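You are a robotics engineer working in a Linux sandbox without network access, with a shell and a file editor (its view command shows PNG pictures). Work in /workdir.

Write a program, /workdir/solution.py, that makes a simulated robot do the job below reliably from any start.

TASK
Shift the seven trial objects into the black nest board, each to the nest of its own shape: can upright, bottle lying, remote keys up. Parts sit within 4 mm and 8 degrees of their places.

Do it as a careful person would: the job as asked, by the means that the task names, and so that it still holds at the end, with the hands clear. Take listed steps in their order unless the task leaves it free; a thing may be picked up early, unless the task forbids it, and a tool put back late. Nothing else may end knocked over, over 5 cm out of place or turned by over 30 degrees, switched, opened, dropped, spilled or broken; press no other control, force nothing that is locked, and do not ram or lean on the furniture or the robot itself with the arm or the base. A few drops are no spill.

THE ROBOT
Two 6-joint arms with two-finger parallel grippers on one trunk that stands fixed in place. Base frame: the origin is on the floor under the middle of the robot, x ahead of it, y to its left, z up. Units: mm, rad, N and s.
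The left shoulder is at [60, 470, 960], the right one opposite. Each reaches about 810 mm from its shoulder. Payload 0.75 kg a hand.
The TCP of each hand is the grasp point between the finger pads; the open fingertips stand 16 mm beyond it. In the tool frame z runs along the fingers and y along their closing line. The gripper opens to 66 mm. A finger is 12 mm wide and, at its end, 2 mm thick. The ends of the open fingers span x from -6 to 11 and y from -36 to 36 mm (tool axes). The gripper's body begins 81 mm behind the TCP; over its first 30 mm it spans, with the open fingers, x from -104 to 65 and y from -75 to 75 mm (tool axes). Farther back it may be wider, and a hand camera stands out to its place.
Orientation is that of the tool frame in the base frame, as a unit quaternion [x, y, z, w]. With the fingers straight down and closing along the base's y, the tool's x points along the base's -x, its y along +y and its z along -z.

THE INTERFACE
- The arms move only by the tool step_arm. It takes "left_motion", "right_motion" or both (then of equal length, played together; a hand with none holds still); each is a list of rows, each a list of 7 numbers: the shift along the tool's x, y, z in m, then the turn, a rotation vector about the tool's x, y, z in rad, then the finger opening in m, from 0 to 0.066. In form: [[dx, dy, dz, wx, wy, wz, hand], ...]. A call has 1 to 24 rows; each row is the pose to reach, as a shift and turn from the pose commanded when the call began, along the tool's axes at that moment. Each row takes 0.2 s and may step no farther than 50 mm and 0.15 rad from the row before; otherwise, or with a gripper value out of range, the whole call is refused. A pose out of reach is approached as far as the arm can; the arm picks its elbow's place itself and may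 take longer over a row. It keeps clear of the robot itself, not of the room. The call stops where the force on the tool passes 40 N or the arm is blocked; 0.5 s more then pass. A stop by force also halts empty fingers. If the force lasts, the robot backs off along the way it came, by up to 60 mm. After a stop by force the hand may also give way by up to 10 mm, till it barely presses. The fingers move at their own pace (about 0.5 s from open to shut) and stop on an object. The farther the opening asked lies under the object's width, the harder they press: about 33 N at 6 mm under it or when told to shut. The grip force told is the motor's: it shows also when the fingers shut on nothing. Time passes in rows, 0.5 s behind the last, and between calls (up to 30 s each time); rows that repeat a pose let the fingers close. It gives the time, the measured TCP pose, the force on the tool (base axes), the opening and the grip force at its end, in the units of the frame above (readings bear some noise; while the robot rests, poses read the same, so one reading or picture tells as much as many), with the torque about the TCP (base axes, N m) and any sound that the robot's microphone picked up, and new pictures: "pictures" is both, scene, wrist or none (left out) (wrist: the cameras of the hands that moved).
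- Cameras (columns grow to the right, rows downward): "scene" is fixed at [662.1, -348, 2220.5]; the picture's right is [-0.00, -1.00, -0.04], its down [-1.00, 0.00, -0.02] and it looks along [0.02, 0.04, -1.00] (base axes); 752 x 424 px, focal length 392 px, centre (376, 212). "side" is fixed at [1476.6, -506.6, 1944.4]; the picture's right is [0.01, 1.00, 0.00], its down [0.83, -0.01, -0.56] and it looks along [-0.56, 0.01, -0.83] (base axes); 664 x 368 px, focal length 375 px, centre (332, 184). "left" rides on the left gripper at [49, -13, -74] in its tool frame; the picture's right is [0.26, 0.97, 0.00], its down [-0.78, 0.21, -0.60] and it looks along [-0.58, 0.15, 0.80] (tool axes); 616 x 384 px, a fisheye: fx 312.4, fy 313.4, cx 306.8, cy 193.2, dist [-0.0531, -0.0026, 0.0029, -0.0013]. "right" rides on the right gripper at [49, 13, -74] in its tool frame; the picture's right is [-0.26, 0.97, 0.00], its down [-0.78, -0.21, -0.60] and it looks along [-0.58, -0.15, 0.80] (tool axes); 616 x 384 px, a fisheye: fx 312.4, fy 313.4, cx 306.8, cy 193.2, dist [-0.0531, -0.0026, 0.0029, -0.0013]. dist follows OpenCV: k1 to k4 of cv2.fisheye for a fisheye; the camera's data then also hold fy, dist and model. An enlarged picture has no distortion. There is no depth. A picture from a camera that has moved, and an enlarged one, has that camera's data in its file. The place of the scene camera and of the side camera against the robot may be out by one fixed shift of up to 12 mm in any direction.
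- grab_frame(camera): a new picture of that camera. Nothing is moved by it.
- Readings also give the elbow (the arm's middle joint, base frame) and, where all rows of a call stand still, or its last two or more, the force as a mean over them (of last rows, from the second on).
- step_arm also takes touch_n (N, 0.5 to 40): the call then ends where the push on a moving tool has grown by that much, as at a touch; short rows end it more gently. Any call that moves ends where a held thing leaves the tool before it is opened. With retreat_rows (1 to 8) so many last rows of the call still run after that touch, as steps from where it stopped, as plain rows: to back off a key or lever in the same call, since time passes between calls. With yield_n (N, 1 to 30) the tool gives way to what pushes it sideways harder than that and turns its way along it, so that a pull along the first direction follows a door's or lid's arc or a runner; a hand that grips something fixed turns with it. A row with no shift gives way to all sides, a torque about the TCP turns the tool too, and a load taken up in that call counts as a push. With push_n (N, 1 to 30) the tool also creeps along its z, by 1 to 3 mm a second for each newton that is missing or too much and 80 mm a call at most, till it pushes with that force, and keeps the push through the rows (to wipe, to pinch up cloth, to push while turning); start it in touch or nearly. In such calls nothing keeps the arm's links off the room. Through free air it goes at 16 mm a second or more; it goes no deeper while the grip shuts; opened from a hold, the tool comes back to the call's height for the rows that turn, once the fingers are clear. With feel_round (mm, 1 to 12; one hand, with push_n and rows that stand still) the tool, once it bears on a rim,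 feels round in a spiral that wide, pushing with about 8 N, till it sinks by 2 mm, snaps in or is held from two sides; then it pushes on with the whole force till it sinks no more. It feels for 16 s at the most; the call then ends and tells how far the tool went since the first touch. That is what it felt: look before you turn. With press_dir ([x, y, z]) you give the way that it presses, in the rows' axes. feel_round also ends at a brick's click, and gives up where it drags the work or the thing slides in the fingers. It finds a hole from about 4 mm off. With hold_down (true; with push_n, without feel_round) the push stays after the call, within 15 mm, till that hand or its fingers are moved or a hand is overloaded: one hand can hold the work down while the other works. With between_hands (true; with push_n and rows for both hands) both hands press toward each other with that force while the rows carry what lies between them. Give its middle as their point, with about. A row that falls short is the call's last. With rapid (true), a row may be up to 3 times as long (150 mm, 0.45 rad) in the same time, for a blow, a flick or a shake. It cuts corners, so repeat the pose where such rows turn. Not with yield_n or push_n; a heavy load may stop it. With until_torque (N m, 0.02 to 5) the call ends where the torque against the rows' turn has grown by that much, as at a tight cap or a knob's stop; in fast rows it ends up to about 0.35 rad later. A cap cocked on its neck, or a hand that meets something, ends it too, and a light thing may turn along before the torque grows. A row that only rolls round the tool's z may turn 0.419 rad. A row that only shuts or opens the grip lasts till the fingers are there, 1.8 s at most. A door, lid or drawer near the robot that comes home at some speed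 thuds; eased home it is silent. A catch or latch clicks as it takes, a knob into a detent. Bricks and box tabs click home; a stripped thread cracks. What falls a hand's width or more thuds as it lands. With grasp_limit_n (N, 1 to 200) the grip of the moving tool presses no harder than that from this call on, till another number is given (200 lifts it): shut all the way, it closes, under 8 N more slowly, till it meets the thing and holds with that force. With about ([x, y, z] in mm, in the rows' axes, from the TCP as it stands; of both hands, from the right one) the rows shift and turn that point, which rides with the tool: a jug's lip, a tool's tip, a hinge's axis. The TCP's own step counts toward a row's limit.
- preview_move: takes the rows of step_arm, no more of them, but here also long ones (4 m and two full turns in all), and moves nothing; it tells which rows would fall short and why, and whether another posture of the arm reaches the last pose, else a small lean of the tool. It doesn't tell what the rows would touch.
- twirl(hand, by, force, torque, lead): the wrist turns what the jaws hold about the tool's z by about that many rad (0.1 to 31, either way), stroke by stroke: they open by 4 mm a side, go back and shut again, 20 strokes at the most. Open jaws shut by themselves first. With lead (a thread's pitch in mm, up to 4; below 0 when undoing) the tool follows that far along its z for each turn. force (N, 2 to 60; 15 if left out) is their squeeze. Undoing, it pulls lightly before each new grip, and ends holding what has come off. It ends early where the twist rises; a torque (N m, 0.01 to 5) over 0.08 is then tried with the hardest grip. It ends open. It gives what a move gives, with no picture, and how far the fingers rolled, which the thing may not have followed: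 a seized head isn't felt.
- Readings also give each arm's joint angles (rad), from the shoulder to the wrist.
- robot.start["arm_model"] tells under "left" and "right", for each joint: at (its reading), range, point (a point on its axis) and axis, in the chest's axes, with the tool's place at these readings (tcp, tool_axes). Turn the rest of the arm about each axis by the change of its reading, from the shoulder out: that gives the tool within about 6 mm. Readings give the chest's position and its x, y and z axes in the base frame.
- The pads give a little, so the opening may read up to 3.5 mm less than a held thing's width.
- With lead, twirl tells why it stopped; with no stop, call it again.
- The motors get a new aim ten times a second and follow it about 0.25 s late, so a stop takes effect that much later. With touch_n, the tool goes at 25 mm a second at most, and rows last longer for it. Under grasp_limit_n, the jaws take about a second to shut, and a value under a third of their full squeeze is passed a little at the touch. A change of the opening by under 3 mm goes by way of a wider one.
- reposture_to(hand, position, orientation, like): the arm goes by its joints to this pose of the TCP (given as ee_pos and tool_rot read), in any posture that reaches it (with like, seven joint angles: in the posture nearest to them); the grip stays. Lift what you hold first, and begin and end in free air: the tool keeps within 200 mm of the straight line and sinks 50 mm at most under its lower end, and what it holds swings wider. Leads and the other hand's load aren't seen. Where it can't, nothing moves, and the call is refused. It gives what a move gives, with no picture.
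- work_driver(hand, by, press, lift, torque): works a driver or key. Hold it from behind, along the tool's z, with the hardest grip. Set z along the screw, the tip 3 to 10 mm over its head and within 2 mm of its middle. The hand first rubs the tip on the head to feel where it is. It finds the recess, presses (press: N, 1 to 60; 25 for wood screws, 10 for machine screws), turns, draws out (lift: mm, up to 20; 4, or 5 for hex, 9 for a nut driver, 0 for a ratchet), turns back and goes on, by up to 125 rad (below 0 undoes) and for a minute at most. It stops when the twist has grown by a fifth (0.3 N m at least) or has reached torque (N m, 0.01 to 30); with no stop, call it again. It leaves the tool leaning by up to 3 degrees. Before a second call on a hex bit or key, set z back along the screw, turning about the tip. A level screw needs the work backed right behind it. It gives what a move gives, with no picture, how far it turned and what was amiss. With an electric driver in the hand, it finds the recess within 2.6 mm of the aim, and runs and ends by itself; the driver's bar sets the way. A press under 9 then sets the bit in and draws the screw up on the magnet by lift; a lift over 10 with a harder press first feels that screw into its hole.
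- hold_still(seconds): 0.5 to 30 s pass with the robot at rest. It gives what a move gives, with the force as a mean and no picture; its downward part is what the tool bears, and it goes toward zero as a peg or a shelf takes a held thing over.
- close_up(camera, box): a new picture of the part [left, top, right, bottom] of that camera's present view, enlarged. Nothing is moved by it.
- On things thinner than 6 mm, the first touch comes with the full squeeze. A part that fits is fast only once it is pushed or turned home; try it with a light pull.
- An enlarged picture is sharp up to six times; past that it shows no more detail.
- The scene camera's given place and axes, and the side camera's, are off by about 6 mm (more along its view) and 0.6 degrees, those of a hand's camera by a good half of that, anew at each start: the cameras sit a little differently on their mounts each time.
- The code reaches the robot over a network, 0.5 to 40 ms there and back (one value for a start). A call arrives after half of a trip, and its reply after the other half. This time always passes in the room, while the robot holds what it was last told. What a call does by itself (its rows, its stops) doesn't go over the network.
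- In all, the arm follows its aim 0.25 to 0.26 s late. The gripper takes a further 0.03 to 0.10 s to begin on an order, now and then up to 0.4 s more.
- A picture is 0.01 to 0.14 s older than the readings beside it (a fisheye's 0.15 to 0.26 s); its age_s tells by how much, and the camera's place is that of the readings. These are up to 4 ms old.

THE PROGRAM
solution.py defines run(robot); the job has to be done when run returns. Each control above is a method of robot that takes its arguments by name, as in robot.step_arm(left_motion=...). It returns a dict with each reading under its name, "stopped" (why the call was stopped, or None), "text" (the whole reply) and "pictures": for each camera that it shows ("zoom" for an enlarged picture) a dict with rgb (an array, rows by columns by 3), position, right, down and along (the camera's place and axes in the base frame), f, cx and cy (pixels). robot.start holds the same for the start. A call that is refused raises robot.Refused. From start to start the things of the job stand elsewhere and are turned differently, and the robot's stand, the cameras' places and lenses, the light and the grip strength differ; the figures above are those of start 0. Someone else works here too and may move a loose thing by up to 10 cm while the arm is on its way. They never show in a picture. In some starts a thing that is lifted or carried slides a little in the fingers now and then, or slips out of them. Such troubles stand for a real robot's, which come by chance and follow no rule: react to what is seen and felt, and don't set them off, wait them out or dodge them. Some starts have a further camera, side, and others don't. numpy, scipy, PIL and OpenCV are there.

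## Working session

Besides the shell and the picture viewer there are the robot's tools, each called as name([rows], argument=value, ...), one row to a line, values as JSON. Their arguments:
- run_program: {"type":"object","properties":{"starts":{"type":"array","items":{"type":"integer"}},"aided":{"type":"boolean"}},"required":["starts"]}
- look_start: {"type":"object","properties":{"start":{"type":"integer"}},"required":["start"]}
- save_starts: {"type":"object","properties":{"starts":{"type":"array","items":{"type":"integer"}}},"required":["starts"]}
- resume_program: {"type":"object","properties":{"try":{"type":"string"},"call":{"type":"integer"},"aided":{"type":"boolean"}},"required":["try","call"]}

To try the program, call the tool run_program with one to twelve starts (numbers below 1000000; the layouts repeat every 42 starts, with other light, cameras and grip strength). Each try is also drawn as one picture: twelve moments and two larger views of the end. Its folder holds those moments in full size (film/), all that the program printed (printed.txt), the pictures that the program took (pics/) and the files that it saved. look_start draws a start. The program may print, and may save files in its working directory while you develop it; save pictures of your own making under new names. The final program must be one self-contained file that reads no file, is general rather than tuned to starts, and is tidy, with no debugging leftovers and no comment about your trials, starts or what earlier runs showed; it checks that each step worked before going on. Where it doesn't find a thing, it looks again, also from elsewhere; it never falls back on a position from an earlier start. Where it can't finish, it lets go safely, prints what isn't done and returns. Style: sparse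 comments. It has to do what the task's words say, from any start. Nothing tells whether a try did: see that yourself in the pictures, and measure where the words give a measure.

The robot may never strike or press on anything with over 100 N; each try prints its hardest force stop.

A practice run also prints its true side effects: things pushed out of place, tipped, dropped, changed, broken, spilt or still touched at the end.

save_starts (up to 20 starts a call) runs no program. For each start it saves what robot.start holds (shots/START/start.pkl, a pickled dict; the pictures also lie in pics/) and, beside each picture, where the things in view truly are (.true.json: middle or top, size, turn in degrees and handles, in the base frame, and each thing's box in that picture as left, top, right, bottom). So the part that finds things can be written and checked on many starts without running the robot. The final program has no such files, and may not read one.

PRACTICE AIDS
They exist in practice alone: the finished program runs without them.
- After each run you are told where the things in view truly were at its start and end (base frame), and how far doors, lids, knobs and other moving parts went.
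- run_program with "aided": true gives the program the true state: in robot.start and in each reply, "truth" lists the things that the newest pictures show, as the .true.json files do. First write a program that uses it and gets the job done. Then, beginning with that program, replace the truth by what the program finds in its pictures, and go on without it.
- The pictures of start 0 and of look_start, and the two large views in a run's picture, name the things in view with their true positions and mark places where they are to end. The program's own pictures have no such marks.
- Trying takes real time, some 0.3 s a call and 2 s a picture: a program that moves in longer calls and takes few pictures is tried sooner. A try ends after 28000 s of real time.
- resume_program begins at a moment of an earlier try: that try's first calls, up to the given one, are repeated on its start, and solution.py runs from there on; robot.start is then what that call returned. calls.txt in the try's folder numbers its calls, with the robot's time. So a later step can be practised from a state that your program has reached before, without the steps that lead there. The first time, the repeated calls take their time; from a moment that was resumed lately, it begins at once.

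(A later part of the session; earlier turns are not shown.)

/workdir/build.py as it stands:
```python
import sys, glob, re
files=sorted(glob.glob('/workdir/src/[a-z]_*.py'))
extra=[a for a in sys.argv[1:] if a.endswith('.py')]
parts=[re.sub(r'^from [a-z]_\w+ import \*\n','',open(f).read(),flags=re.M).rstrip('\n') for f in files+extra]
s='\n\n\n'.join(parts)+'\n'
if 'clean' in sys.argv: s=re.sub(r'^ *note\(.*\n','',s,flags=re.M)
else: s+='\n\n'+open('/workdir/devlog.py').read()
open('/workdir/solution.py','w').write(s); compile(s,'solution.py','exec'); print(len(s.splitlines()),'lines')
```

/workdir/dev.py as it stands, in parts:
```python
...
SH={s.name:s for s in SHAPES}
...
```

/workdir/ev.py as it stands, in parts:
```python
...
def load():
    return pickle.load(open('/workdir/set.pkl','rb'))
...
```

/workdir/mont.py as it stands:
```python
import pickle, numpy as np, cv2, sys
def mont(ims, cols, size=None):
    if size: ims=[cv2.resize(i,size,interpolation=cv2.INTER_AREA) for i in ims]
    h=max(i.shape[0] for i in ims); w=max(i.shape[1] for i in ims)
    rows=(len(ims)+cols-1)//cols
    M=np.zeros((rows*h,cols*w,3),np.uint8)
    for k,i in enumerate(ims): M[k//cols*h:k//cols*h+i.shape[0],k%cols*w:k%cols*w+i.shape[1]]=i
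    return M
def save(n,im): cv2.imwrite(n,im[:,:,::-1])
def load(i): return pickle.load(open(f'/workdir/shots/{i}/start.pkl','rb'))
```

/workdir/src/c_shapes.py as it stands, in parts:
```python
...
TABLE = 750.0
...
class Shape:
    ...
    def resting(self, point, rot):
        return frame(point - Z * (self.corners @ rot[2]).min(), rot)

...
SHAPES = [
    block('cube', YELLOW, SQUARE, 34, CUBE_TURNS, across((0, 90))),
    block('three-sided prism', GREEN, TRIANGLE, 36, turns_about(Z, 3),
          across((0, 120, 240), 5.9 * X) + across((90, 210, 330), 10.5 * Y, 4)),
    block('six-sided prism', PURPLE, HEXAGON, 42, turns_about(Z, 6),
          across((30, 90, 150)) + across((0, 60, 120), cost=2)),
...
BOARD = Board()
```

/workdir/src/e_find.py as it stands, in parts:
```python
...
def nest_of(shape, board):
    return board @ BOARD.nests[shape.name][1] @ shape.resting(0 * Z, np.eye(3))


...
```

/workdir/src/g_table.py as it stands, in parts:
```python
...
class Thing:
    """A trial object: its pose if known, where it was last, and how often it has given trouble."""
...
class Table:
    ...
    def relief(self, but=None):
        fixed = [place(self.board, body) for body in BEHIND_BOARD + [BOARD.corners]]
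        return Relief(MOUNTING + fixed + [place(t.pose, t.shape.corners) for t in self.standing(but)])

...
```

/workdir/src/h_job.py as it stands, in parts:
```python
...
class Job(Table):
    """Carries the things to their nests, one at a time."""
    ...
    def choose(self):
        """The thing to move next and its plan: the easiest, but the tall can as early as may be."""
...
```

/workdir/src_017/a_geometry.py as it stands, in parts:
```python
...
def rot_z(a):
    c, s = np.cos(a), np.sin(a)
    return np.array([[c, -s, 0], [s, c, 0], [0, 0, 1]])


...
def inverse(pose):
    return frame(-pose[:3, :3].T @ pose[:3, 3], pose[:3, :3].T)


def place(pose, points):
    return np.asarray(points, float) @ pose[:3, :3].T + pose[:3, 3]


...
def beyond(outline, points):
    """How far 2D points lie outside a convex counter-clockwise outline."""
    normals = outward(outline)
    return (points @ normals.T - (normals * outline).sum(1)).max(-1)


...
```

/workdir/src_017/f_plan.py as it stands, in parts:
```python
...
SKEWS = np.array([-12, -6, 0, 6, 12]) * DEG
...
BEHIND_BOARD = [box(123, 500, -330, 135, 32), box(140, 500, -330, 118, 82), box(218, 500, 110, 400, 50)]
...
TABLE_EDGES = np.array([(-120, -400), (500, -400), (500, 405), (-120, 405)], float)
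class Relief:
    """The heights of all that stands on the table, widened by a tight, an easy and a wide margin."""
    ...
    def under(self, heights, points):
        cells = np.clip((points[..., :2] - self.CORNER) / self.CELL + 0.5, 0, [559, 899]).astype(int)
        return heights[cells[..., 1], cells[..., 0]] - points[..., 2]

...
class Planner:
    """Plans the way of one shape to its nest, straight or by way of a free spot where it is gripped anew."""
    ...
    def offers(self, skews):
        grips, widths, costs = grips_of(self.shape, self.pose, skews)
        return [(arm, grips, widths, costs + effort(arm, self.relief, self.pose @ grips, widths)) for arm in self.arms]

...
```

```bash
cd /workdir && cat src/h_job.py; cat devlog.py; cat x_drop.py; cat n.sh; cat edit.py
```

```text
from g_table import *
# ---------------------------------------------------------------- the job

RIM = BOARD_TOP - NEST_FLOOR
EMPTY_HAND = 12.0
MOST_STEPS, MOST_TRIES = 70, 8


class Job(Table):
    """Carries the things to their nests, one at a time."""

    def __init__(self, robot):
        super().__init__(robot)
        self.plan = self.origin = None
        self.misses = 0

    def sunk(self, relief, poses):
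        """How deep the hand or its load would be in something, with a wide margin."""
        depth = relief.sunk(relief.wide, poses, max(self.arm.opening, self.arm.width)).max()
        if self.load:
            corners = place(self.held.pose, self.load.shape.corners)
            points = np.vstack([corners * k + corners.mean(0) * (1 - k) for k in (1, 0.5)])
            depth = max(depth, max(relief.under(relief.wide, place(pose, points)).max() for pose in poses))
        return depth

    def travel(self, pose):
        """Goes up, across as low as is safe, and down to a pose."""
        arm, relief = self.arm, self.relief()
        start = arm.tool
        level = min(start[2, 3], pose[2, 3])
        for _ in range(4):
            ends = [shifted(end, max(0, level - end[2, 3]) * Z) for end in (start, pose)]
            joints = np.linspace(*(arm.joints_for(end)[0] for end in ends), 30)
            lack = self.sunk(relief, np.array([arm.tool_at(q) for q in joints])) + 14
            if lack < 1:
                break
            level += lack
        if ends[0][2, 3] > start[2, 3] + 3:
            arm.move(ends[0])
        arm.sweep(joints[-1])
        arm.move(pose)

    # -- picking

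    def pick(self, thing, plan):
        """Takes a thing up, unless a close look shows that the plan no longer fits."""
        arm, planned, finds = plan.arm, thing.pose, self.finds
        self.prepare(arm)
        relief, grasp = self.relief(thing), (thing.pose @ plan.grip)[None]
        play = next((play for play in (11, 8) if relief.sunk(relief.easy, grasp, plan.width + 2 * play)[0] <= 0), PLAY)
        arm.opening = min(OPEN, plan.width + 2 * play)
        for clear in (40, 6):
            if self.finds > finds:
                return
            grasp = thing.pose @ plan.grip
            above = place(thing.pose, thing.shape.corners)[:, 2].max() + clear - place(grasp, TIP)[2]
            if clear > 10:
                self.travel(shifted(grasp, max(above, self.sunk(self.relief(), grasp[None]) + 14) * Z))
            else:
                arm.move(shifted(grasp, above * Z), 12)
            shown = self.sight(thing)
            change = twist_to(planned, thing.pose)
            if thing.seated or norm(change[:3]) > 6 or norm(change[3:]) > 8 * DEG:
                return
        thing.tries += 1
        if self.finds > finds or not shown:
            return
        grasp = thing.pose @ plan.grip
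        arm.move(shifted(grasp, 0.5 * above * Z), 8)
        arm.move(grasp, 8)
        note('grasp', twist_to(grasp, arm.tool) * [1, 1, 1, 1 / DEG, 1 / DEG, 1 / DEG])
        if arm.tool[2, 3] > grasp[2, 3] + 7:
            raise Setback('the fingers do not get round the %s' % thing.name)
        arm.set_opening(0)
        note('width', arm.width, plan.width)
        if not -5 < arm.width - plan.width < 3:
            self.release(plan.width + 2 * play)
            raise Setback('the %s is not gripped well' % thing.name)
        held = inverse(arm.tool) @ thing.pose
        held[1, 3] = inverse(plan.grip)[1, 3]
        self.load, self.held, self.plan = thing, Item(thing.shape, held), plan
        self.origin, self.misses = thing.pose, 0
        self.measure_load(70 if norm(thing.pose[:3, 3] - nest_of(thing.shape, self.board)[:3, 3]) < 60 else 25)

    def load_view(self):
        """A picture in the tool's frame; the load's nest, of the same colour, is no backdrop to measure against."""
        if self.arm.width < EMPTY_HAND:
            raise Setback('the %s has slipped out' % self.load.name)
        view = self.arm.snap()
        outline, pose, _ = BOARD.nests[self.load.name]
        nest = place(inverse(self.arm.tool) @ self.board @ pose, at_height(grown(outline, 3), 0, RIM))
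        view.backdrop = nest if ((nest - view.eye) @ view.pose[:3, 2]).min() > 8 else None
        return view

    def measure_load(self, lift):
        """Rises from the table or the board and measures how the load is held."""
        self.arm.rise(lift)
        shape = self.load.shape
        usual = 0.82 if shape.name == 'can' else 0.93
        item = fit_held(self.load_view(), Item(shape, self.held.pose, GRIPPED_DOUBT), usual, -self.arm.tool[2, :3])
        note('HELD', self.load.name, item.seen, item.match, twist_to(self.held.pose, item.pose) * [1, 1, 1, 1 / DEG, 1 / DEG, 1 / DEG], self.arm.width)
        if item.match > 0.35:
            self.held = item

    def watch_load(self):
        """Takes a picture for the arm's and the load's pose; returns it, and whether it shows the load well."""
        view, before, tool = self.load_view(), self.held, self.arm.tool
        doubt = GRIPPED_DOUBT if before.error is None else before.error + loose_doubt(0.15, 0.2)
        board = [Item(BOARD, inverse(tool) @ self.board)]
        item = fit_held(view, Item(before.shape, before.pose, doubt), before.match, -tool[2, :3], board)
        note('held', self.load.name, item.seen, item.match, twist_to(before.pose, item.pose) * [1, 1, 1, 1 / DEG, 1 / DEG, 1 / DEG], self.arm.width)
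        still = norm(twist_to(before.pose, item.pose)[:3]) < 2
        sure = item.match > (0.6 * before.match if still else before.match - 0.15) or self.misses > 1
        if sure:
            item.match, self.held = before.match, item
        return self.locate(view)[0], sure

    # -- putting down

    def put(self, plan):
        """Lowers the load onto its goal, aiming by the hand's camera, and lets go if it gets there."""
        arm, thing, finds = self.arm, self.load, self.finds
        rim = RIM * plan.to_nest

        def aim(height):
            tool = plan.goal @ inverse(self.held.pose)
            return shifted(tool, max(height, off_the_board(tool, self.board) * plan.to_nest) * Z)

        top = max(rim + 22, self.sunk(self.relief(), aim(0)[None]) + 6)
        self.travel(aim(top))
        for step, height in enumerate([rim + 22] * int(top > rim + 45) + [rim + 7, rim + 3]):
            view, sure = self.watch_load()
            if step == 0:
                self.search(view, [other for other in self.standing() if not other.seated])
            if self.finds > finds or (plan.to_nest and not sure):
                return False
            arm.move(aim(height), 6)
            note('aim', height, twist_to(aim(height), arm.tool) * [1, 1, 1, 1 / DEG, 1 / DEG, 1 / DEG])
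        for height in (5, 0.5)[not plan.to_nest:]:
            arm.move(aim(height), 4)
            note('down', height, twist_to(aim(height), arm.tool) * [1, 1, 1, 1 / DEG, 1 / DEG, 1 / DEG])
            if arm.tool[2, 3] > aim(height)[2, 3] + 3.5:
                break
        if plan.to_nest:
            self.watch_load()
            pose, gap = arm.tool @ self.held.pose, (aim(0) @ self.held.pose - plan.goal)[2, 3]
            drop = min(pose[2, 3] - plan.goal[2, 3], gap + 2, 5.5)
            note('bottom', twist_to(plan.goal, pose) * [1, 1, 1, 1 / DEG, 1 / DEG, 1 / DEG], gap)
            if not self.sits(thing.shape, shifted(pose, -drop * Z)):
                return False
        relief = self.relief()
        play = next((play for play in (8, 6) if relief.sunk(relief.tight, arm.tool[None], arm.width + 2 * play + 4)[0] <= 2), PLAY)
        thing.pose, thing.doubt = plan.goal, SEATED_DOUBT if plan.to_nest else flat_doubt(1.5, 1.5)
        self.release(arm.width + 1.5 + 2 * play)
        if not self.sight(thing):
            thing.seated = plan.to_nest
        return True

    def release(self, opening):
        self.load = None
        self.arm.set_opening(opening)
        self.arm.rise(50)

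    def replan(self):
        """A plan for the load as it is really held: the one in hand if that still suits, or else back where it was."""
        arm, plan, grip = self.arm, self.plan, inverse(self.held.pose)[None]
        planner = Planner(self.load.shape, arm.tool @ self.held.pose, self.arms, self.board, self.relief())
        width = np.array([arm.width + 1])
        if self.misses == 0 and not plan.to_nest and np.isfinite(effort(arm, planner.relief, plan.goal @ grip, width)[0]):
            return plan
        plan = planner.best([(arm, grip, width, np.zeros(1))], RELAY_COST + 2 if self.misses < 4 else -20)
        return plan if np.isfinite(plan.cost) and self.misses < 6 else Plan(goal=self.origin)

    # -- order of work

    def choose(self):
        """The thing to move next and its plan: the easiest, but the tall can as early as may be."""
        best, lowest = (None, None), np.inf
        for skews in ((0,), SKEWS):
            for thing in self.standing():
                if not thing.seated and thing.tries < MOST_TRIES:
                    extra = 0.3 * thing.tries - 5 * (thing.name == 'can')
                    planner = Planner(thing.shape, thing.pose, self.arms, self.board, self.relief(thing))
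                    offers = planner.offers(skews)
                    for *_, costs in offers:
                        costs += max(0, thing.tries - 1) * np.random.default_rng(thing.tries).random(len(costs))
                    plan = planner.best(offers, within=lowest - extra)
                    if plan.cost + extra < lowest:
                        best, lowest = (thing, plan), plan.cost + extra
            if lowest < 6.5:
                break
        return best

    def step(self):
        """Makes one attempt at one carry; False if there is none left to make."""
        if not self.load:
            thing, plan = self.choose()
            if thing is None:
                return False
            note('PLAN', thing.name, plan.arm.name, plan.cost, plan.to_nest, np.arcsin((thing.pose @ plan.grip)[2, :2]) / DEG)
            self.pick(thing, plan)
        if self.load:
            if self.put(self.replan()):
                self.glance()
            else:
                note('MISS')
                self.misses += 1
                self.measure_load(50)
        return True

    def recover(self, afresh):
        """Gets the hand clear after a setback and finds out how things stand."""
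        arm = self.arm
        if self.load and arm.width > EMPTY_HAND:
            self.misses += 1
            self.measure_load(40)
            return
        if self.load:
            self.load.pose = arm.tool
            self.load.lose()
            self.load = None
        elif arm.opening < arm.width - 3 and arm.width > EMPTY_HAND:
            self.release(arm.width + 2 * PLAY)
        if afresh:
            self.forget()
        self.survey()

    def finish(self):
        """Leaves the hands empty and clear."""
        for action in (lambda: self.load and self.put(Plan(goal=self.origin)), lambda: self.load and self.release(OPEN),
                       lambda: self.use(None)):
            try:
                action()
            except Exception as trouble:
                print('While clearing up:', trouble)

    def run(self):
        upset, setbacks, reviews = True, 0, 0
        for _ in range(MOST_STEPS):
            try:
                if upset:
                    self.recover(setbacks % 4 == 3)
                    upset = False
                if self.board is not None and self.step():
                    setbacks = 0
                    continue
                reviews += 1
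                if (self.board is not None and self.review()) or reviews > 3:
                    break
                upset, setbacks = True, reviews + 1
            except Exception as trouble:
                note('TROUBLE', trouble if isinstance(trouble, (Setback, Stopped)) else traceback.format_exc())
                upset, setbacks = True, setbacks + 1
        self.finish()
        left = [thing.name for thing in self.things if not thing.seated]
        print('Not in their nests: ' + ', '.join(left) if left else 'All seven objects are in their nests.')


def run(robot):
    Job(robot).run()
import pickle, time, traceback
_LOG=[]; _NOTES=[]; _run=run
def note(*a):
    _NOTES.append('%3d '%(len(_LOG)-1)+' '.join(np.array2string(x,precision=1,suppress_small=True,max_line_width=200) if isinstance(x,np.ndarray) else '%.2f'%x if isinstance(x,float) else str(x) for x in a))
def _pack(r):
    r=dict(r); r['pictures']={k:dict(p,rgb=cv2.imencode('.png',p['rgb'])[1]) for k,p in (r.get('pictures') or {}).items()}
    return r
class _Rec:
    def __init__(s,r):
        s._r=r; s.Refused=r.Refused; s.start=dict(r.start)
        if 'scene' not in (s.start.get('pictures') or {}):
            s.start['pictures']={}
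            for c in ('scene','side'):
                try: s.start['pictures'].update(r.grab_frame(camera=c)['pictures'])
                except r.Refused: pass
        _LOG.append(('start',{},_pack(s.start)))
    def __getattr__(s,n):
        def f(**k):
            try: r=getattr(s._r,n)(**k)
            except s.Refused as e: _LOG.append((n,k,str(e))); raise
            _LOG.append((n,k,_pack(r))); return r
        return f
def run(robot):
    try: _run(_Rec(robot))
    except Exception: _NOTES.append(traceback.format_exc()); print('CRASH',_NOTES[-1][-400:])
    finally:
        _NOTES.append('cpu %.0f'%time.process_time())
        pickle.dump(_LOG,open('log.pkl','wb')); pickle.dump(_STATES,open('states.pkl','wb')); open('notes.txt','w').write('\n'.join(_NOTES)+'\n')
_STATES={}
def _watch(name):
    old=getattr(Job,name)
    def new(job,*a,**k):
        try: return old(job,*a,**k)
        finally:
            arm=job.arm; _STATES[len(_LOG)-1]=dict(arm=arm.name,tool=arm.tool,mount=arm.mount,width=arm.width,board=job.board,poses={t.name:t.pose for t in job.things},load=job.load and job.load.name,grip=job.load and inverse(job.held.pose),error=arm.error)
    setattr(Job,name,new)
for _n in ('locate','measure_load'): _watch(_n)
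_DROPPED=set(); _old_travel=Job.travel
def _travel(job,pose):
    arm=job.arm
    if job.load and job.load.name not in _DROPPED:
        _DROPPED.add(job.load.name)
        rng=np.random.default_rng(int(abs(arm.q).sum()*1e4)); f=rng.uniform(0.25,0.95); sweep=arm.sweep
        def bad(q):
            del arm.sweep
            mid=arm.q+f*(q-arm.q); pose=arm.tool_at(mid)
            sweep(mid)
            a=rng.uniform(0,1)
            if a<0.7:
                arm.rise(25)
                for s in rng.permutation([1,-1]):
                    tilted=arm.tool@frame(rot=rot_y(s*rng.uniform(25,50)*DEG)); j,far=arm.joints_for(tilted)
                    if far<590 and 0.3<j[4]<2.05 and j[1]<1.13 and job.sunk(job.relief(),tilted[None])<0: arm.move(tilted); break
            note('SABOTAGE',job.load.name,place(inverse(job.board),(arm.tool@job.held.pose)[:3,3]))
            arm.set_opening(OPEN); arm.rise(30); arm.set_opening(0)
            raise Stopped('dropped on purpose')
        arm.sweep=bad
    _old_travel(job,pose)
Job.travel=_travel
#!/bin/bash
# n.sh run [pattern]
tr -s ' ' < $(ls -d runs/$1* | head -1)/notes.txt | sed 's/\[ /[/g; s/-sided prism//; s/ block//; s/-0\. /0 /g; s/\. / /g; s/\.\]/]/g' | grep -E "${2:-.}" | cut -c1-${3:-130}
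def sub(f,a,b):
    f='/workdir/src/'+f; s=open(f).read(); assert s.count(a)==1,(f,a,s.count(a)); open(f,'w').write(s.replace(a,b))
def cut(f,a,b,new):
    f='/workdir/src/'+f; s=open(f).read(); assert s.count(a)==1,(f,a,s.count(a)); i=s.index(a); j=s.index(b,i+1) if b else len(s); open(f,'w').write(s[:i]+new+s[j:])
```

```bash
cd /workdir && cp -r src src_018 && python3 build.py && grep -c SABOTAGE solution.py; df -h /workdir | tail -1; du -sh runs
```

```text
1679 lines
0
/dev/vda        252G  5.8G   76G   8% /
2.8G	runs
```

run_program(starts=[90,92,93,94,95,96,98,99,100,101,102,103], aided=true)

```text
start 90: the program ran to its end; ended at 483 s after 267 calls; force stops 0; side effects: none; picture: runs/019_start90/film.png
truly, at the start (base frame, mm): mini can middle [266.0, 63.0, 794.0], turned -59.0 degrees; mini bottle middle [295.0, 152.0, 768.0], turned 171.0 degrees; mini remote middle [422.0, 141.0, 759.0], turned 176.0 degrees; wooden cube middle [363.0, 40.0, 767.0], turned 134.0 degrees; three-sided prism middle [400.0, -32.0, 768.0], turned 42.0 degrees; six-sided prism middle [270.0, -17.0, 771.0], turned -95.0 degrees; oval block middle [504.0, 75.0, 765.0], turned 100.0 degrees; wooden peg middle [493.0, -120.0, 793.0], turned -90.0 degrees; peg board middle [495.0, -180.0, 764.0], turned -88.0 degrees; wooden peg middle [560.0, -178.0, 785.0], turned -90.0 degrees; turntable run button middle [588.0, -55.0, 790.0], slid to -0.0 (shut 0.0, open 2.0); wooden peg middle [567.0, -238.0, 785.0], turned -90.0 degrees; tennis ball middle [485.0, -412.0, 787.0], turned -73.0 degrees; letter block middle [655.0, -195.0, 767.0], turned -78.0 degrees; small grey tray middle [485.0, -412.0, 761.0], turned -73.0 degrees; letter block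 middle [690.0, -250.0, 767.0], turned -55.0 degrees
truly, at the end (base frame, mm): mini can middle [289.0, -335.0, 800.0], turned -114.0 degrees; mini bottle middle [381.0, -145.0, 774.0], turned 96.0 degrees; mini remote middle [382.0, -294.0, 765.0], turned -89.0 degrees; wooden cube middle [289.0, -271.0, 773.0], turned 0.0 degrees; three-sided prism middle [278.0, -210.0, 774.0], turned 30.0 degrees; six-sided prism middle [288.0, -160.0, 777.0], turned -31.0 degrees; oval block middle [289.0, -102.0, 771.0], turned 90.0 degrees; tennis ball middle [485.0, -412.0, 787.0], turned -73.0 degrees; small grey tray middle [485.0, -412.0, 761.0], turned -73.0 degrees
truly, parts that move: turntable run button slides from 0 (shut) to 2 (open) mm: -0 at the start, -0 to -0 on the way, -0 at the end; turntable platter turns from 0 (shut) to 360 (open) degrees: 0 at the start, 0 to 0 on the way, 0 at the end
All seven objects are in their nests.

start 92: the program ran to its end; ended at 463 s after 267 calls; force stops 0; side effects: none; picture: runs/019_start92/film.png
truly, at the start (base frame, mm): mini can middle [483.0, 14.0, 794.0], turned -97.0 degrees; mini bottle middle [409.0, 101.0, 768.0], turned 170.0 degrees; mini remote middle [547.0, 100.0, 759.0], turned -179.0 degrees; wooden cube middle [563.0, -52.0, 767.0], turned 40.0 degrees; three-sided prism middle [340.0, -56.0, 768.0], turned 150.0 degrees; six-sided prism middle [418.0, -22.0, 771.0], turned 8.0 degrees; oval block middle [482.0, -74.0, 765.0], turned -94.0 degrees; wooden peg middle [593.0, -170.0, 793.0], turned -90.0 degrees; peg board middle [595.0, -230.0, 764.0], turned -88.0 degrees; turntable run button middle [688.0, -105.0, 790.0], slid to -0.0 (shut 0.0, open 2.0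); wooden peg middle [660.0, -228.0, 785.0], turned -90.0 degrees
truly, at the end (base frame, mm): mini can middle [386.0, -386.0, 800.0], turned 30.0 degrees; mini bottle middle [482.0, -194.0, 774.0], turned 96.0 degrees; mini remote middle [481.0, -344.0, 765.0], turned -90.0 degrees; wooden cube middle [388.0, -321.0, 773.0], turned -91.0 degrees; three-sided prism middle [379.0, -271.0, 774.0], turned 150.0 degrees; six-sided prism middle [387.0, -211.0, 777.0], turned 30.0 degrees; oval block middle [388.0, -152.0, 771.0], turned -88.0 degrees; tennis ball middle [571.0, -436.0, 787.0], turned -96.0 degrees; small grey tray middle [571.0, -436.0, 761.0], turned -96.0 degrees
truly, parts that move: turntable run button slides from 0 (shut) to 2 (open) mm: -0 at the start, -0 to -0 on the way, -0 at the end; turntable platter turns from 0 (shut) to 360 (open) degrees: 0 at the start, 0 to 0 on the way, 0 at the end
All seven objects are in their nests.

start 93: the program ran to its end; ended at 430 s after 264 calls; force stops 0; side effects: none; picture: runs/019_start93/film.png
truly, at the start (base frame, mm): mini can middle [486.0, -136.0, 794.0], turned -170.0 degrees; mini bottle middle [465.0, -38.0, 768.0], turned -177.0 degrees; mini remote middle [555.0, 35.0, 759.0], turned -172.0 degrees; wooden cube middle [393.0, -108.0, 767.0], turned -133.0 degrees; three-sided prism middle [547.0, 102.0, 768.0], turned 72.0 degrees; six-sided prism middle [324.0, -135.0, 771.0], turned 80.0 degrees; oval block middle [559.0, -119.0, 765.0], turned -150.0 degrees; wooden peg middle [593.0, -220.0, 793.0], turned -90.0 degrees; peg board middle [595.0, -280.0, 764.0], turned -88.0 degrees; turntable run button middle [688.0, -155.0, 790.0], slid to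 -0.0 (shut 0.0, open 2.0)
truly, at the end (base frame, mm): mini can middle [387.0, -436.0, 800.0], turned 169.0 degrees; mini bottle middle [481.0, -245.0, 774.0], turned 96.0 degrees; mini remote middle [481.0, -395.0, 765.0], turned -89.0 degrees; wooden cube middle [388.0, -373.0, 773.0], turned -90.0 degrees; three-sided prism middle [379.0, -312.0, 774.0], turned 29.0 degrees; six-sided prism middle [388.0, -261.0, 777.0], turned 90.0 degrees; oval block middle [388.0, -201.0, 771.0], turned -90.0 degrees; tennis ball middle [617.0, -462.0, 787.0], turned -60.0 degrees; small grey tray middle [617.0, -462.0, 761.0], turned -60.0 degrees
truly, parts that move: turntable run button slides from 0 (shut) to 2 (open) mm: -0 at the start, -0 to -0 on the way, -0 at the end; turntable platter turns from 0 (shut) to 360 (open) degrees: 0 at the start, 0 to 0 on the way, 0 at the end
All seven objects are in their nests.

start 94: the program ran to its end; ended at 415 s after 228 calls; force stops 0; side effects: none; picture: runs/019_start94/film.png
truly, at the start (base frame, mm): mini can middle [269.0, 48.0, 794.0], turned -38.0 degrees; mini bottle middle [304.0, 189.0, 768.0], turned -162.0 degrees; mini remote middle [464.0, 182.0, 759.0], turned 175.0 degrees; wooden cube middle [408.0, 31.0, 767.0], turned -70.0 degrees; three-sided prism middle [343.0, 113.0, 768.0], turned -98.0 degrees; six-sided prism middle [447.0, 120.0, 771.0], turned -65.0 degrees; oval block middle [479.0, 28.0, 765.0], turned 128.0 degrees; wooden peg middle [493.0, -70.0, 793.0], turned -90.0 degrees; peg board middle [495.0, -130.0, 764.0], turned -88.0 degrees; turntable run button middle [588.0, -5.0, 790.0], slid to -0.0 (shut 0.0, open 2.0); wooden peg middle [560.0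, -128.0, 785.0], turned -90.0 degrees; wooden peg middle [567.0, -188.0, 785.0], turned -90.0 degrees; tennis ball middle [512.0, -344.0, 787.0], turned -67.0 degrees
truly, at the end (base frame, mm): mini can middle [288.0, -287.0, 800.0], turned -37.0 degrees; mini bottle middle [381.0, -94.0, 774.0], turned 96.0 degrees; mini remote middle [381.0, -245.0, 765.0], turned -89.0 degrees; wooden cube middle [289.0, -222.0, 773.0], turned -180.0 degrees; three-sided prism middle [287.0, -167.0, 774.0], turned -90.0 degrees; six-sided prism middle [288.0, -110.0, 777.0], turned 90.0 degrees; oval block middle [288.0, -52.0, 771.0], turned -90.0 degrees; tennis ball middle [512.0, -344.0, 787.0], turned -67.0 degrees; small grey tray middle [512.0, -344.0, 761.0], turned -67.0 degrees
truly, parts that move: turntable run button slides from 0 (shut) to 2 (open) mm: -0 at the start, -0 to -0 on the way, -0 at the end; turntable platter turns from 0 (shut) to 360 (open) degrees: 0 at the start, 0 to 0 on the way, 0 at the end
All seven objects are in their nests.

start 95: the program ran to its end; ended at 424 s after 247 calls; force stops 0; side effects: none; picture: runs/019_start95/film.png
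truly, at the start (base frame, mm): mini can middle [233.0, 96.0, 794.0], turned 21.0 degrees; mini bottle middle [288.0, 208.0, 768.0], turned -173.0 degrees; mini remote middle [453.0, 185.0, 759.0], turned -153.0 degrees; wooden cube middle [415.0, 15.0, 767.0], turned 57.0 degrees; three-sided prism middle [442.0, 91.0, 768.0], turned -142.0 degrees; six-sided prism middle [359.0, 102.0, 771.0], turned -27.0 degrees; oval block middle [488.0, 13.0, 765.0], turned -136.0 degrees; wooden peg middle [493.0, -70.0, 793.0], turned -90.0 degrees; peg board middle [495.0, -130.0, 764.0], turned -88.0 degrees; wooden peg middle [560.0, -128.0, 785.0], turned -90.0 degrees; wooden peg middle [567.0, -188.0, 785.0], turned -90.0 degrees; turntable run button middle [588.0, -5.0, 790.0], slid to -0.0 (shut 0.0, open 2.0); tennis ball middle [527.0, -321.0, 787.0], turned -81.0 degrees; small grey tray middle [527.0, -321.0, 761.0], turned -81.0 degrees; letter block middle [655.0, -145.0, 767.0], turned -78.0 degrees
truly, at the end (base frame, mm): mini can middle [289.0, -285.0, 800.0], turned 78.0 degrees; mini bottle middle [383.0, -95.0, 774.0], turned 96.0 degrees; mini remote middle [382.0, -245.0, 765.0], turned -89.0 degrees; wooden cube middle [288.0, -221.0, 773.0], turned -90.0 degrees; three-sided prism middle [289.0, -166.0, 774.0], turned -90.0 degrees; six-sided prism middle [287.0, -109.0, 777.0], turned 90.0 degrees; oval block middle [287.0, -51.0, 771.0], turned -88.0 degrees; tennis ball middle [527.0, -321.0, 787.0], turned -81.0 degrees; small grey tray middle [527.0, -321.0, 761.0], turned -81.0 degrees
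truly, parts that move: turntable run button slides from 0 (shut) to 2 (open) mm: -0 at the start, -0 to -0 on the way, -0 at the end; turntable platter turns from 0 (shut) to 360 (open) degrees: 0 at the start, 0 to 0 on the way, 0 at the end
All seven objects are in their nests.

start 96: the program ran to its end; ended at 479 s after 278 calls; force stops 0; side effects: none; picture: runs/019_start96/film.png
truly, at the start (base frame, mm): mini can middle [304.0, 22.0, 794.0], turned -50.0 degrees; mini bottle middle [366.0, 100.0, 768.0], turned 178.0 degrees; mini remote middle [506.0, 98.0, 759.0], turned 176.0 degrees; wooden cube middle [395.0, -68.0, 767.0], turned -55.0 degrees; three-sided prism middle [434.0, 35.0, 768.0], turned 84.0 degrees; six-sided prism middle [328.0, -55.0, 771.0], turned 155.0 degrees; oval block middle [546.0, 10.0, 765.0], turned -41.0 degrees; wooden peg middle [543.0, -170.0, 793.0], turned -90.0 degrees; peg board middle [545.0, -230.0, 764.0], turned -88.0 degrees; wooden peg middle [610.0, -228.0, 785.0], turned -90.0 degrees; wooden peg middle [617.0, -288.0, 785.0], turned -90.0 degrees; tennis ball middle [560.0, -419.0, 787.0], turned -104.0 degrees; turntable run button middle [638.0, -105.0, 790.0], slid to -0.0 (shut 0.0, open 2.0); small grey tray middle [560.0, -419.0, 761.0], turned -104.0 degrees; letter block middle [705.0, -245.0, 767.0], turned -78.0 degrees
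truly, at the end (base frame, mm): mini can middle [339.0, -385.0, 800.0], turned -102.0 degrees; mini bottle middle [432.0, -195.0, 774.0], turned 96.0 degrees; mini remote middle [431.0, -344.0, 765.0], turned -90.0 degrees; wooden cube middle [338.0, -322.0, 773.0], turned 0.0 degrees; three-sided prism middle [338.0, -265.0, 774.0], turned -90.0 degrees; six-sided prism middle [339.0, -211.0, 777.0], turned 150.0 degrees; oval block middle [337.0, -151.0, 771.0], turned -90.0 degrees; tennis ball middle [560.0, -419.0, 787.0], turned -104.0 degrees; small grey tray middle [560.0, -419.0, 761.0], turned -104.0 degrees
truly, parts that move: turntable run button slides from 0 (shut) to 2 (open) mm: -0 at the start, -0 to -0 on the way, -0 at the end; turntable platter turns from 0 (shut) to 360 (open) degrees: 0 at the start, 0 to 0 on the way, 0 at the end
All seven objects are in their nests.

start 98: the program ran to its end; ended at 306 s after 184 calls; force stops 0; side effects: none; picture: runs/019_start98/film.png
truly, at the start (base frame, mm): mini can middle [388.0, -28.0, 794.0], turned -48.0 degrees; mini bottle middle [396.0, 60.0, 768.0], turned -170.0 degrees; mini remote middle [540.0, 32.0, 759.0], turned 38.0 degrees; wooden cube middle [563.0, -148.0, 767.0], turned 55.0 degrees; three-sided prism middle [463.0, -51.0, 768.0], turned 12.0 degrees; six-sided prism middle [353.0, -100.0, 771.0], turned -87.0 degrees; oval block middle [457.0, -130.0, 765.0], turned -51.0 degrees; wooden peg middle [593.0, -220.0, 793.0], turned -90.0 degrees; peg board middle [595.0, -280.0, 764.0], turned -88.0 degrees; wooden peg middle [660.0, -278.0, 785.0], turned -90.0 degrees; wooden peg middle [667.0, -338.0, 785.0], turned -90.0 degrees; turntable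 run button middle [688.0, -155.0, 790.0], slid to -0.0 (shut 0.0, open 2.0); tennis ball middle [595.0, -522.0, 787.0], turned -90.0 degrees
truly, at the end (base frame, mm): mini can middle [390.0, -437.0, 800.0], turned -119.0 degrees; mini bottle middle [483.0, -244.0, 774.0], turned 96.0 degrees; mini remote middle [483.0, -394.0, 765.0], turned -90.0 degrees; wooden cube middle [387.0, -372.0, 773.0], turned 0.0 degrees; three-sided prism middle [379.0, -310.0, 774.0], turned 30.0 degrees; six-sided prism middle [387.0, -260.0, 777.0], turned -90.0 degrees; oval block middle [388.0, -202.0, 771.0], turned -91.0 degrees; tennis ball middle [595.0, -522.0, 787.0], turned -90.0 degrees; small grey tray middle [595.0, -522.0, 761.0], turned -90.0 degrees
truly, parts that move: turntable run button slides from 0 (shut) to 2 (open) mm: -0 at the start, -0 to -0 on the way, -0 at the end; turntable platter turns from 0 (shut) to 360 (open) degrees: 0 at the start, 0 to 0 on the way, 0 at the end
All seven objects are in their nests.

start 99: the program ran to its end; ended at 513 s after 282 calls; force stops 0; side effects: none; picture: runs/019_start99/film.png
truly, at the start (base frame, mm): mini can middle [383.0, 31.0, 794.0], turned -91.0 degrees; mini bottle middle [401.0, 211.0, 768.0], turned -172.0 degrees; mini remote middle [563.0, 194.0, 759.0], turned -169.0 degrees; wooden cube middle [540.0, 87.0, 767.0], turned 83.0 degrees; three-sided prism middle [465.0, 75.0, 768.0], turned -128.0 degrees; six-sided prism middle [389.0, 103.0, 771.0], turned -168.0 degrees; oval block middle [322.0, 14.0, 765.0], turned -2.0 degrees; wooden peg middle [593.0, -70.0, 793.0], turned -90.0 degrees; peg board middle [595.0, -130.0, 764.0], turned -88.0 degrees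; tennis ball middle [577.0, -372.0, 787.0], turned -59.0 degrees; wooden peg middle [660.0, -128.0, 785.0], turned -90.0 degrees; wooden peg middle [667.0, -188.0, 785.0], turned -90.0 degrees; small grey tray middle [577.0, -372.0, 761.0], turned -59.0 degrees; turntable run button middle [688.0, -5.0, 790.0], slid to -0.0 (shut 0.0, open 2.0)
truly, at the end (base frame, mm): mini can middle [386.0, -287.0, 800.0], turned 42.0 degrees; mini bottle middle [483.0, -94.0, 774.0], turned 96.0 degrees; mini remote middle [481.0, -246.0, 765.0], turned -90.0 degrees; wooden cube middle [388.0, -221.0, 773.0], turned -90.0 degrees; three-sided prism middle [387.0, -165.0, 774.0], turned -90.0 degrees; six-sided prism middle [387.0, -110.0, 777.0], turned -30.0 degrees; oval block middle [387.0, -53.0, 771.0], turned -90.0 degrees; tennis ball middle [577.0, -372.0, 787.0], turned -59.0 degrees; small grey tray middle [577.0, -372.0, 761.0], turned -59.0 degrees
truly, parts that move: turntable run button slides from 0 (shut) to 2 (open) mm: -0 at the start, -0 to -0 on the way, -0 at the end; turntable platter turns from 0 (shut) to 360 (open) degrees: 0 at the start, 0 to 0 on the way, 0 at the end
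All seven objects are in their nests.

start 100: the program ran to its end; ended at 421 s after 243 calls; force stops 0; side effects: none; picture: runs/019_start100/film.png
truly, at the start (base frame, mm): mini can middle [364.0, 13.0, 794.0], turned 96.0 degrees; mini bottle middle [417.0, 94.0, 768.0], turned 166.0 degrees; mini remote middle [555.0, 95.0, 759.0], turned -177.0 degrees; wooden cube middle [470.0, -90.0, 767.0], turned 170.0 degrees; three-sided prism middle [453.0, 9.0, 768.0], turned -107.0 degrees; six-sided prism middle [409.0, -77.0, 771.0], turned 146.0 degrees; oval block middle [563.0, -39.0, 765.0], turned 125.0 degrees; wooden peg middle [593.0, -170.0, 793.0], turned -90.0 degrees; turntable run button middle [688.0, -105.0, 790.0], slid to -0.0 (shut 0.0, open 2.0); peg board middle [595.0, -230.0, 764.0], turned -88.0 degrees
truly, at the end (base frame, mm): mini can middle [389.0, -387.0, 800.0], turned 59.0 degrees; mini bottle middle [483.0, -196.0, 774.0], turned 96.0 degrees; mini remote middle [481.0, -345.0, 765.0], turned -90.0 degrees; wooden cube middle [387.0, -323.0, 773.0], turned 0.0 degrees; three-sided prism middle [387.0, -267.0, 774.0], turned -90.0 degrees; six-sided prism middle [387.0, -211.0, 777.0], turned 150.0 degrees; oval block middle [389.0, -152.0, 771.0], turned 89.0 degrees; tennis ball middle [601.0, -445.0, 787.0], turned -111.0 degrees; small grey tray middle [601.0, -445.0, 761.0], turned -111.0 degrees
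truly, parts that move: turntable run button slides from 0 (shut) to 2 (open) mm: -0 at the start, -0 to -0 on the way, -0 at the end; turntable platter turns from 0 (shut) to 360 (open) degrees: 0 at the start, 0 to 0 on the way, 0 at the end
All seven objects are in their nests.

start 101: the program ran to its end; ended at 490 s after 301 calls; force stops 0; side effects: none; picture: runs/019_start101/film.png
truly, at the start (base frame, mm): mini can middle [259.0, 118.0, 794.0], turned 38.0 degrees; mini bottle middle [329.0, 213.0, 768.0], turned 178.0 degrees; mini remote middle [447.0, 104.0, 759.0], turned -159.0 degrees; wooden cube middle [432.0, 5.0, 767.0], turned 89.0 degrees; three-sided prism middle [344.0, 147.0, 768.0], turned -60.0 degrees; six-sided prism middle [288.0, 38.0, 771.0], turned 91.0 degrees; oval block middle [354.0, 8.0, 765.0], turned -67.0 degrees; wooden peg middle [493.0, -70.0, 793.0], turned -90.0 degrees; peg board middle [495.0, -130.0, 764.0], turned -88.0 degrees; turntable run button middle [588.0, -5.0, 790.0], slid to -0.0 (shut 0.0, open 2.0); wooden peg middle [560.0, -128.0, 785.0], turned -90.0 degrees; wooden peg middle [567.0, -188.0, 785.0], turned -90.0 degrees; turntable platter middle [730.0, 75.0, 796.0], turned to 0.0 degrees (shut 0.0, open 360.0); tennis ball middle [504.0, -314.0, 787.0], turned -99.0 degrees; scan turntable middle [728.0, 75.0, 901.0], turned -90.0 degrees
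truly, at the end (base frame, mm): mini can middle [288.0, -287.0, 800.0], turned 148.0 degrees; mini bottle middle [381.0, -94.0, 774.0], turned 96.0 degrees; mini remote middle [383.0, -245.0, 765.0], turned -89.0 degrees; wooden cube middle [289.0, -222.0, 773.0], turned -90.0 degrees; three-sided prism middle [279.0, -172.0, 774.0], turned 149.0 degrees; six-sided prism middle [287.0, -111.0, 777.0], turned 150.0 degrees; oval block middle [289.0, -52.0, 771.0], turned -90.0 degrees; tennis ball middle [504.0, -314.0, 787.0], turned -99.0 degrees; small grey tray middle [504.0, -314.0, 761.0], turned -99.0 degrees
truly, parts that move: turntable run button slides from 0 (shut) to 2 (open) mm: -0 at the start, -0 to -0 on the way, -0 at the end; turntable platter turns from 0 (shut) to 360 (open) degrees: 0 at the start, 0 to 0 on the way, 0 at the end
All seven objects are in their nests.

start 102: the program ran to its end; ended at 429 s after 244 calls; force stops 0; side effects: none; picture: runs/019_start102/film.png
truly, at the start (base frame, mm): mini can middle [351.0, 20.0, 794.0], turned -25.0 degrees; mini bottle middle [401.0, 110.0, 768.0], turned 179.0 degrees; mini remote middle [542.0, 49.0, 759.0], turned -171.0 degrees; wooden cube middle [498.0, -81.0, 767.0], turned -152.0 degrees; three-sided prism middle [448.0, 18.0, 768.0], turned -78.0 degrees; six-sided prism middle [420.0, -72.0, 771.0], turned 147.0 degrees; oval block middle [567.0, -33.0, 765.0], turned -179.0 degrees; wooden peg middle [593.0, -170.0, 793.0], turned -90.0 degrees; turntable run button middle [688.0, -105.0, 790.0], slid to -0.0 (shut 0.0, open 2.0)
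truly, at the end (base frame, mm): mini can middle [388.0, -386.0, 800.0], turned -75.0 degrees; mini bottle middle [481.0, -195.0, 774.0], turned 97.0 degrees; mini remote middle [481.0, -344.0, 765.0], turned -89.0 degrees; wooden cube middle [388.0, -322.0, 773.0], turned 90.0 degrees; three-sided prism middle [379.0, -270.0, 774.0], turned 150.0 degrees; six-sided prism middle [388.0, -209.0, 777.0], turned 150.0 degrees; oval block middle [388.0, -152.0, 771.0], turned 93.0 degrees
truly, parts that move: turntable run button slides from 0 (shut) to 2 (open) mm: -0 at the start, -0 to -0 on the way, -0 at the end; turntable platter turns from 0 (shut) to 360 (open) degrees: 0 at the start, 0 to 0 on the way, 0 at the end
All seven objects are in their nests.

start 103: the program ran to its end; ended at 424 s after 243 calls; force stops 0; side effects: none; picture: runs/019_start103/film.png
truly, at the start (base frame, mm): mini can middle [367.0, 20.0, 794.0], turned 27.0 degrees; mini bottle middle [356.0, 105.0, 768.0], turned 170.0 degrees; mini remote middle [506.0, 57.0, 759.0], turned -12.0 degrees; wooden cube middle [450.0, -50.0, 767.0], turned 179.0 degrees; three-sided prism middle [282.0, -39.0, 768.0], turned -28.0 degrees; six-sided prism middle [364.0, -87.0, 771.0], turned 117.0 degrees; oval block middle [516.0, -52.0, 765.0], turned -157.0 degrees; wooden peg middle [543.0, -170.0, 793.0], turned -90.0 degrees; peg board middle [545.0, -230.0, 764.0], turned -88.0 degrees; wooden peg middle [610.0, -228.0, 785.0], turned -90.0 degrees; wooden peg middle [617.0, -288.0, 785.0], turned -90.0 degrees; tennis ball middle [590.0, -422.0, 787.0], turned -125.0 degrees; turntable run button middle [638.0, -105.0, 790.0], slid to -0.0 (shut 0.0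, open 2.0); small grey tray middle [590.0, -422.0, 761.0], turned -125.0 degrees; letter block middle [705.0, -245.0, 767.0], turned -78.0 degrees; letter block middle [740.0, -300.0, 767.0], turned -55.0 degrees
truly, at the end (base frame, mm): mini can middle [336.0, -386.0, 800.0], turned -12.0 degrees; mini bottle middle [433.0, -194.0, 774.0], turned 96.0 degrees; mini remote middle [433.0, -344.0, 765.0], turned -90.0 degrees; wooden cube middle [339.0, -322.0, 773.0], turned 90.0 degrees; three-sided prism middle [329.0, -261.0, 774.0], turned 30.0 degrees; six-sided prism middle [337.0, -210.0, 777.0], turned 150.0 degrees; oval block middle [337.0, -152.0, 771.0], turned 91.0 degrees; tennis ball middle [590.0, -422.0, 787.0], turned -125.0 degrees; small grey tray middle [590.0, -422.0, 761.0], turned -125.0 degrees
truly, parts that move: turntable run button slides from 0 (shut) to 2 (open) mm: -0 at the start, -0 to -0 on the way, -0 at the end; turntable platter turns from 0 (shut) to 360 (open) degrees: 0 at the start, 0 to 0 on the way, 0 at the end
All seven objects are in their nests.
```

```bash
cd /workdir && ls runs/019_start90 && cat ev.py | head -40; for s in 90 92 93 94 95 96 98 99 100 101 102 103; do echo "== $s"; ./n.sh 019_start$s 'MISS|TROUBLE|not loc|missing \[.+\]|Error|cpu' 150; done
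```

```text
calls.txt
film
film.png
log.pkl
notes.txt
pics
printed.txt
solution.py
states.pkl
from dev import *
def load():
    return pickle.load(open('/workdir/set.pkl','rb'))
def vw(e,tool_frame=False):
    st=e['st']; pic=dict(e['pic'],rgb=cv2.imdecode(e['pic']['rgb'],1))
    fingers=[(Solid(finger_corners(st['width'],side)),inverse(st['mount'])) for side in (1,-1)]
    if tool_frame: return View(pic,st['mount'],fingers)
    if st['load']: fingers.append((SH[st['load']].solid,inverse(st['grip']@st['mount'])))
    return View(pic,st['tool']@st['mount'],fingers)
def others(e,name):
    st=e['st']; return [Item(BOARD,st['board'])]+[Item(SH[n],p) for n,p in st['poses'].items() if p is not None and n not in(name,st['load'])]
if __name__=='__main__':
    S=load(); res={}; neg={}; rng=np.random.default_rng(0)
    for e in S[::int(sys.argv[1]) if len(sys.argv)>1 else 1]:
        v=vw(e)
        for name,p in e['ok'].items():
            O=others(e,name); it=Item(SH[name],p,flat_doubt(1.8,2))
            if len(visible(v,it,O))<25: continue
            appraise(v,it,O,4,3,2,1)
            res.setdefault(name,[]).append((it.merit,it.seen,e['run'],e['i']))
            a=rng.uniform(0,6.3); q=shifted(p,rot_z(a)@X*rng.uniform(7,20)); it=Item(SH[name],q,flat_doubt(1.8,2))
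            appraise(v,it,O,4,3,2,1)
            if it.seen>=25 and norm(it.pose[:3,3]-p[:3,3])>4: neg.setdefault(name,[]).append(it.merit)
    for name,rows in res.items():
        m=np.array([x[0] for x in rows]); print('%-18s'%name,len(m),'pos',np.percentile(m,[0,1,5,20,50]),'neg',np.percentile(neg[name],[50,90,98,100]), [(x[2][-2:],x[3]) for x in sorted(rows)[:4]])
== 90
156 not located right 16/1.00 15/0.47 7/1.00
178 not located left 20/1.00
cpu 126
== 92
205 not located left
207 not located left
230 not located right 26/0.96 2/1.00 6/1.00
232 not located right 24/0.96
cpu 115
== 93
202 not located left
204 not located left
cpu 94
== 94
cpu 91
== 95
cpu 95
== 96
174 not located right 24/0.92
245 TROUBLE stopped in row 2 (right hand): the held thing left the tool; the commanded pose is now the measured one
265 not located right 8/1.00 31/1.00
cpu 115
== 98
174 not located right 16/1.00 11/0.27
cpu 75
== 99
 15 TROUBLE the can is not where it was
cpu 109
== 100
204 not located left 18/1.00
cpu 98
== 101
105 MISS
171 MISS
244 TROUBLE stopped in row 8 (right hand): the held thing left the tool; the commanded pose is now the measured one
cpu 105
== 102
177 not located left 16/1.00
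179 not located left
209 not located right 24/1.00 10/1.00
cpu 99
== 103
203 not located left
205 not located left
cpu 100
```

```bash
cd /workdir && cat dev.py | head -30; grep -h -B1 "left the tool\|slipped out" runs/01[2-79]*/notes.txt | grep -v '^--' | cut -c1-60 | head -40
cat > cover.py <<'E'
from dev import *
import sys,time
L=pickle.load(open('/workdir/layouts.pkl','rb'))
class FakeArm(Arm):
    def __init__(s,name):
        s.name=name; s.side=1 if name=='left' else -1; s.shoulder=np.array([60,470*s.side,960.0]); s.error=np.zeros(15)
def make(board,poses,seated):
    job=Job.__new__(Job); job.arms=[FakeArm('left'),FakeArm('right')]; job.things=[Thing(s) for s in SHAPES]; job.board=board; job.load=None
    for t in job.things: t.pose=poses[t.name]; t.seated=t.name in seated
    return job
def sample(rng,name,mode):
    while True:
        k=rng.choice(list(L)); board,poses=L[k]; sh=SH[name]; a=poses[name][:3,3]; b=nest_of(sh,board)[:3,3]
        if mode=='moved': p=a+rot_z(rng.uniform(0,6.3))@X*rng.uniform(40,100); rot=rot_z(rng.uniform(0,6.3))
        else: p=a+rng.uniform(0,1)*(b-a)+rng.normal(0,35 if name!='can' else 60,3); rot=rot_z(rng.uniform(0,6.3))@sh.rests[-1]
        pose=sh.resting(np.r_[p[:2],TABLE],rot); loc=place(inverse(board)@pose,sh.corners)
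        if beyond(TABLE_EDGES,place(inverse(board),pose[:3,3])[None,:2])[0]>-10: continue
        fixed=Relief([place(board,b) for b in BEHIND_BOARD+[BOARD.corners]]); pts=place(pose,np.vstack([sh.corners*k for k in (1,.6,.2)])); pts[:,2]=TABLE+1
        if fixed.under(fixed.tight,pts).max()>0: continue
        P={n:nest_of(SH[n],board) for n in poses}; P[name]=pose
        return k,board,P
if __name__=='__main__':
    rng=np.random.default_rng(int(sys.argv[3]) if len(sys.argv)>3 else 0); mode=sys.argv[1]
    for sh in SHAPES:
        if mode=='lying' and (len(sh.rests)<2 or sh.name=='cube'): continue
        bad=[];t0=time.time();costs=[]
        for i in range(int(sys.argv[2])):
            k,board,P=sample(rng,sh.name,mode); job=make(board,P,set(P)-{sh.name}); th,plan=job.choose()
            if th is None:
                pl=Planner(sh,P[sh.name],job.arms,board,job.relief([t for t in job.things if t.name==sh.name][0]))
                n=sum(np.isfinite(o[3]).sum() for o in pl.offers(SKEWS))
                bad.append('%d:%s%s'%(n,P[sh.name][:2,3].round().astype(int).tolist(),place(inverse(board),P[sh.name][:3,3])[:2].round().astype(int).tolist()))
            else: costs.append(plan.cost)
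        print(sh.name,'none:',len(bad),'cost',np.percentile(costs,[50,90]).round(1) if costs else '','%.1fs'%((time.time()-t0)/int(sys.argv[2])),' '.join(bad[:8]).replace(', ',','),flush=True)
E
(OMP_NUM_THREADS=1 python3 cover.py lying 40 > v/c1.txt 2>&1 &) ; OMP_NUM_THREADS=1 python3 cover.py moved 60; sleep 30; cat v/c1.txt
```

```text
import sys, glob, pickle, time, numpy as np, cv2
sys.path.insert(0,'/workdir/src'); np.set_printoptions(precision=2,suppress=True,linewidth=170)
from mont import *
from e_find import *
def overlay(view,samples,k=1,gamma=0.75):
    im=(255*np.clip(view.rgb,0,1)**gamma).astype(np.uint8)
    if k!=1: im=cv2.resize(im,None,fx=k,fy=k,interpolation=cv2.INTER_CUBIC)
    if len(samples):
        off,ok=view.edges(samples,4)
        for p,o,f in zip(view.project(samples[:,:3]),off,ok):
            c=(0,255,0) if f and abs(o)<2 else (255,0,255)
            cv2.circle(im,tuple(((p+.5)*k*16-8).astype(int)),16,c,-1,cv2.LINE_AA,4)
    return im
NM={'mini can':'can','mini bottle':'bottle','mini remote':'remote','wooden cube':'cube'}
SH={s.name:s for s in SHAPES}
def true_pose(t):
    n=NM.get(t['name'],t['name']); a=t['yaw']*DEG; c=np.array(t['centre'],float); c[2]=SH[n].resting(TABLE*Z,np.eye(3))[2,3]
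    if n=='bottle': a+=np.pi
    if n in('oval block','six-sided prism','three-sided prism'): a+=np.pi/2
    if n=='three-sided prism': c-=rot_z(a)@[5.9,0,0]
    return n,frame(c,rot_z(a))
def truths(T): return dict(true_pose(t) for t in T if NM.get(t['name'],t['name']) in SH)
def off(shape,a,b):
    return min((twist_to(a@t,b) for t in shape.turns),key=lambda w:norm(w[3:]))*[1,1,1,1/DEG,1/DEG,1/DEG]
class Run:
    def __init__(s,d):
        d=glob.glob('/workdir/runs/'+d+'*')[0]; s.d=d; s.L=pickle.load(open(d+'/log.pkl','rb')); s.S=pickle.load(open(d+'/states.pkl','rb'))
    def pic(s,i,cam='zoom'):
        p=s.L[i][2]['pictures'][cam]; return dict(p,rgb=cv2.imdecode(p['rgb'],1))
    def view(s,i,tool_frame=False):
 97 width 33.00 34.00
 98 TROUBLE stopped in row 5 (right hand): the held thing le
245 HELD three-sided prism 45 0.98 [-0.6 -0.8  2.3 -2.   1.1
247 TROUBLE stopped in row 1 (right hand): the held thing le
 96 HELD bottle 202 0.46 [-0.5 -0.  -0.5  1.1  1.4  0.8] 34.
 98 TROUBLE stopped in row 10 (right hand): the held thing l
 17 HELD can 204 0.80 [-0.2 -0.2  0.1 -0.1  0.2 -0.2] 49.00
 19 TROUBLE stopped in row 13 (right hand): the held thing l
243 width 31.40 32.85
244 TROUBLE stopped in row 8 (right hand): the held thing le
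243 HELD remote 197 0.99 [-0.9 -0.1 -0.8  0.  -0.2 -0.2] 31.
245 TROUBLE stopped in row 2 (right hand): the held thing le
Traceback (most recent call last):
  File "/workdir/cover.py", line 28, in <module>
    k,board,P=sample(rng,sh.name,mode); job=make(board,P,set(P)-{sh.name}); th,plan=job.choose()
              ~~~~~~^^^^^^^^^^^^^^^^^^
  File "/workdir/cover.py", line 17, in sample
    if beyond(TABLE_EDGES,place(inverse(board),pose[:3,3])[None,:2])[0]>-10: continue
              ^^^^^^^^^^^
NameError: name 'TABLE_EDGES' is not definedTraceback (most recent call last):
  File "/workdir/cover.py", line 28, in <module>
    k,board,P=sample(rng,sh.name,mode); job=make(board,P,set(P)-{sh.name}); th,plan=job.choose()
              ~~~~~~^^^^^^^^^^^^^^^^^^
  File "/workdir/cover.py", line 17, in sample
    if beyond(TABLE_EDGES,place(inverse(board),pose[:3,3])[None,:2])[0]>-10: continue
              ^^^^^^^^^^^
NameError: name 'TABLE_EDGES' is not defined
```

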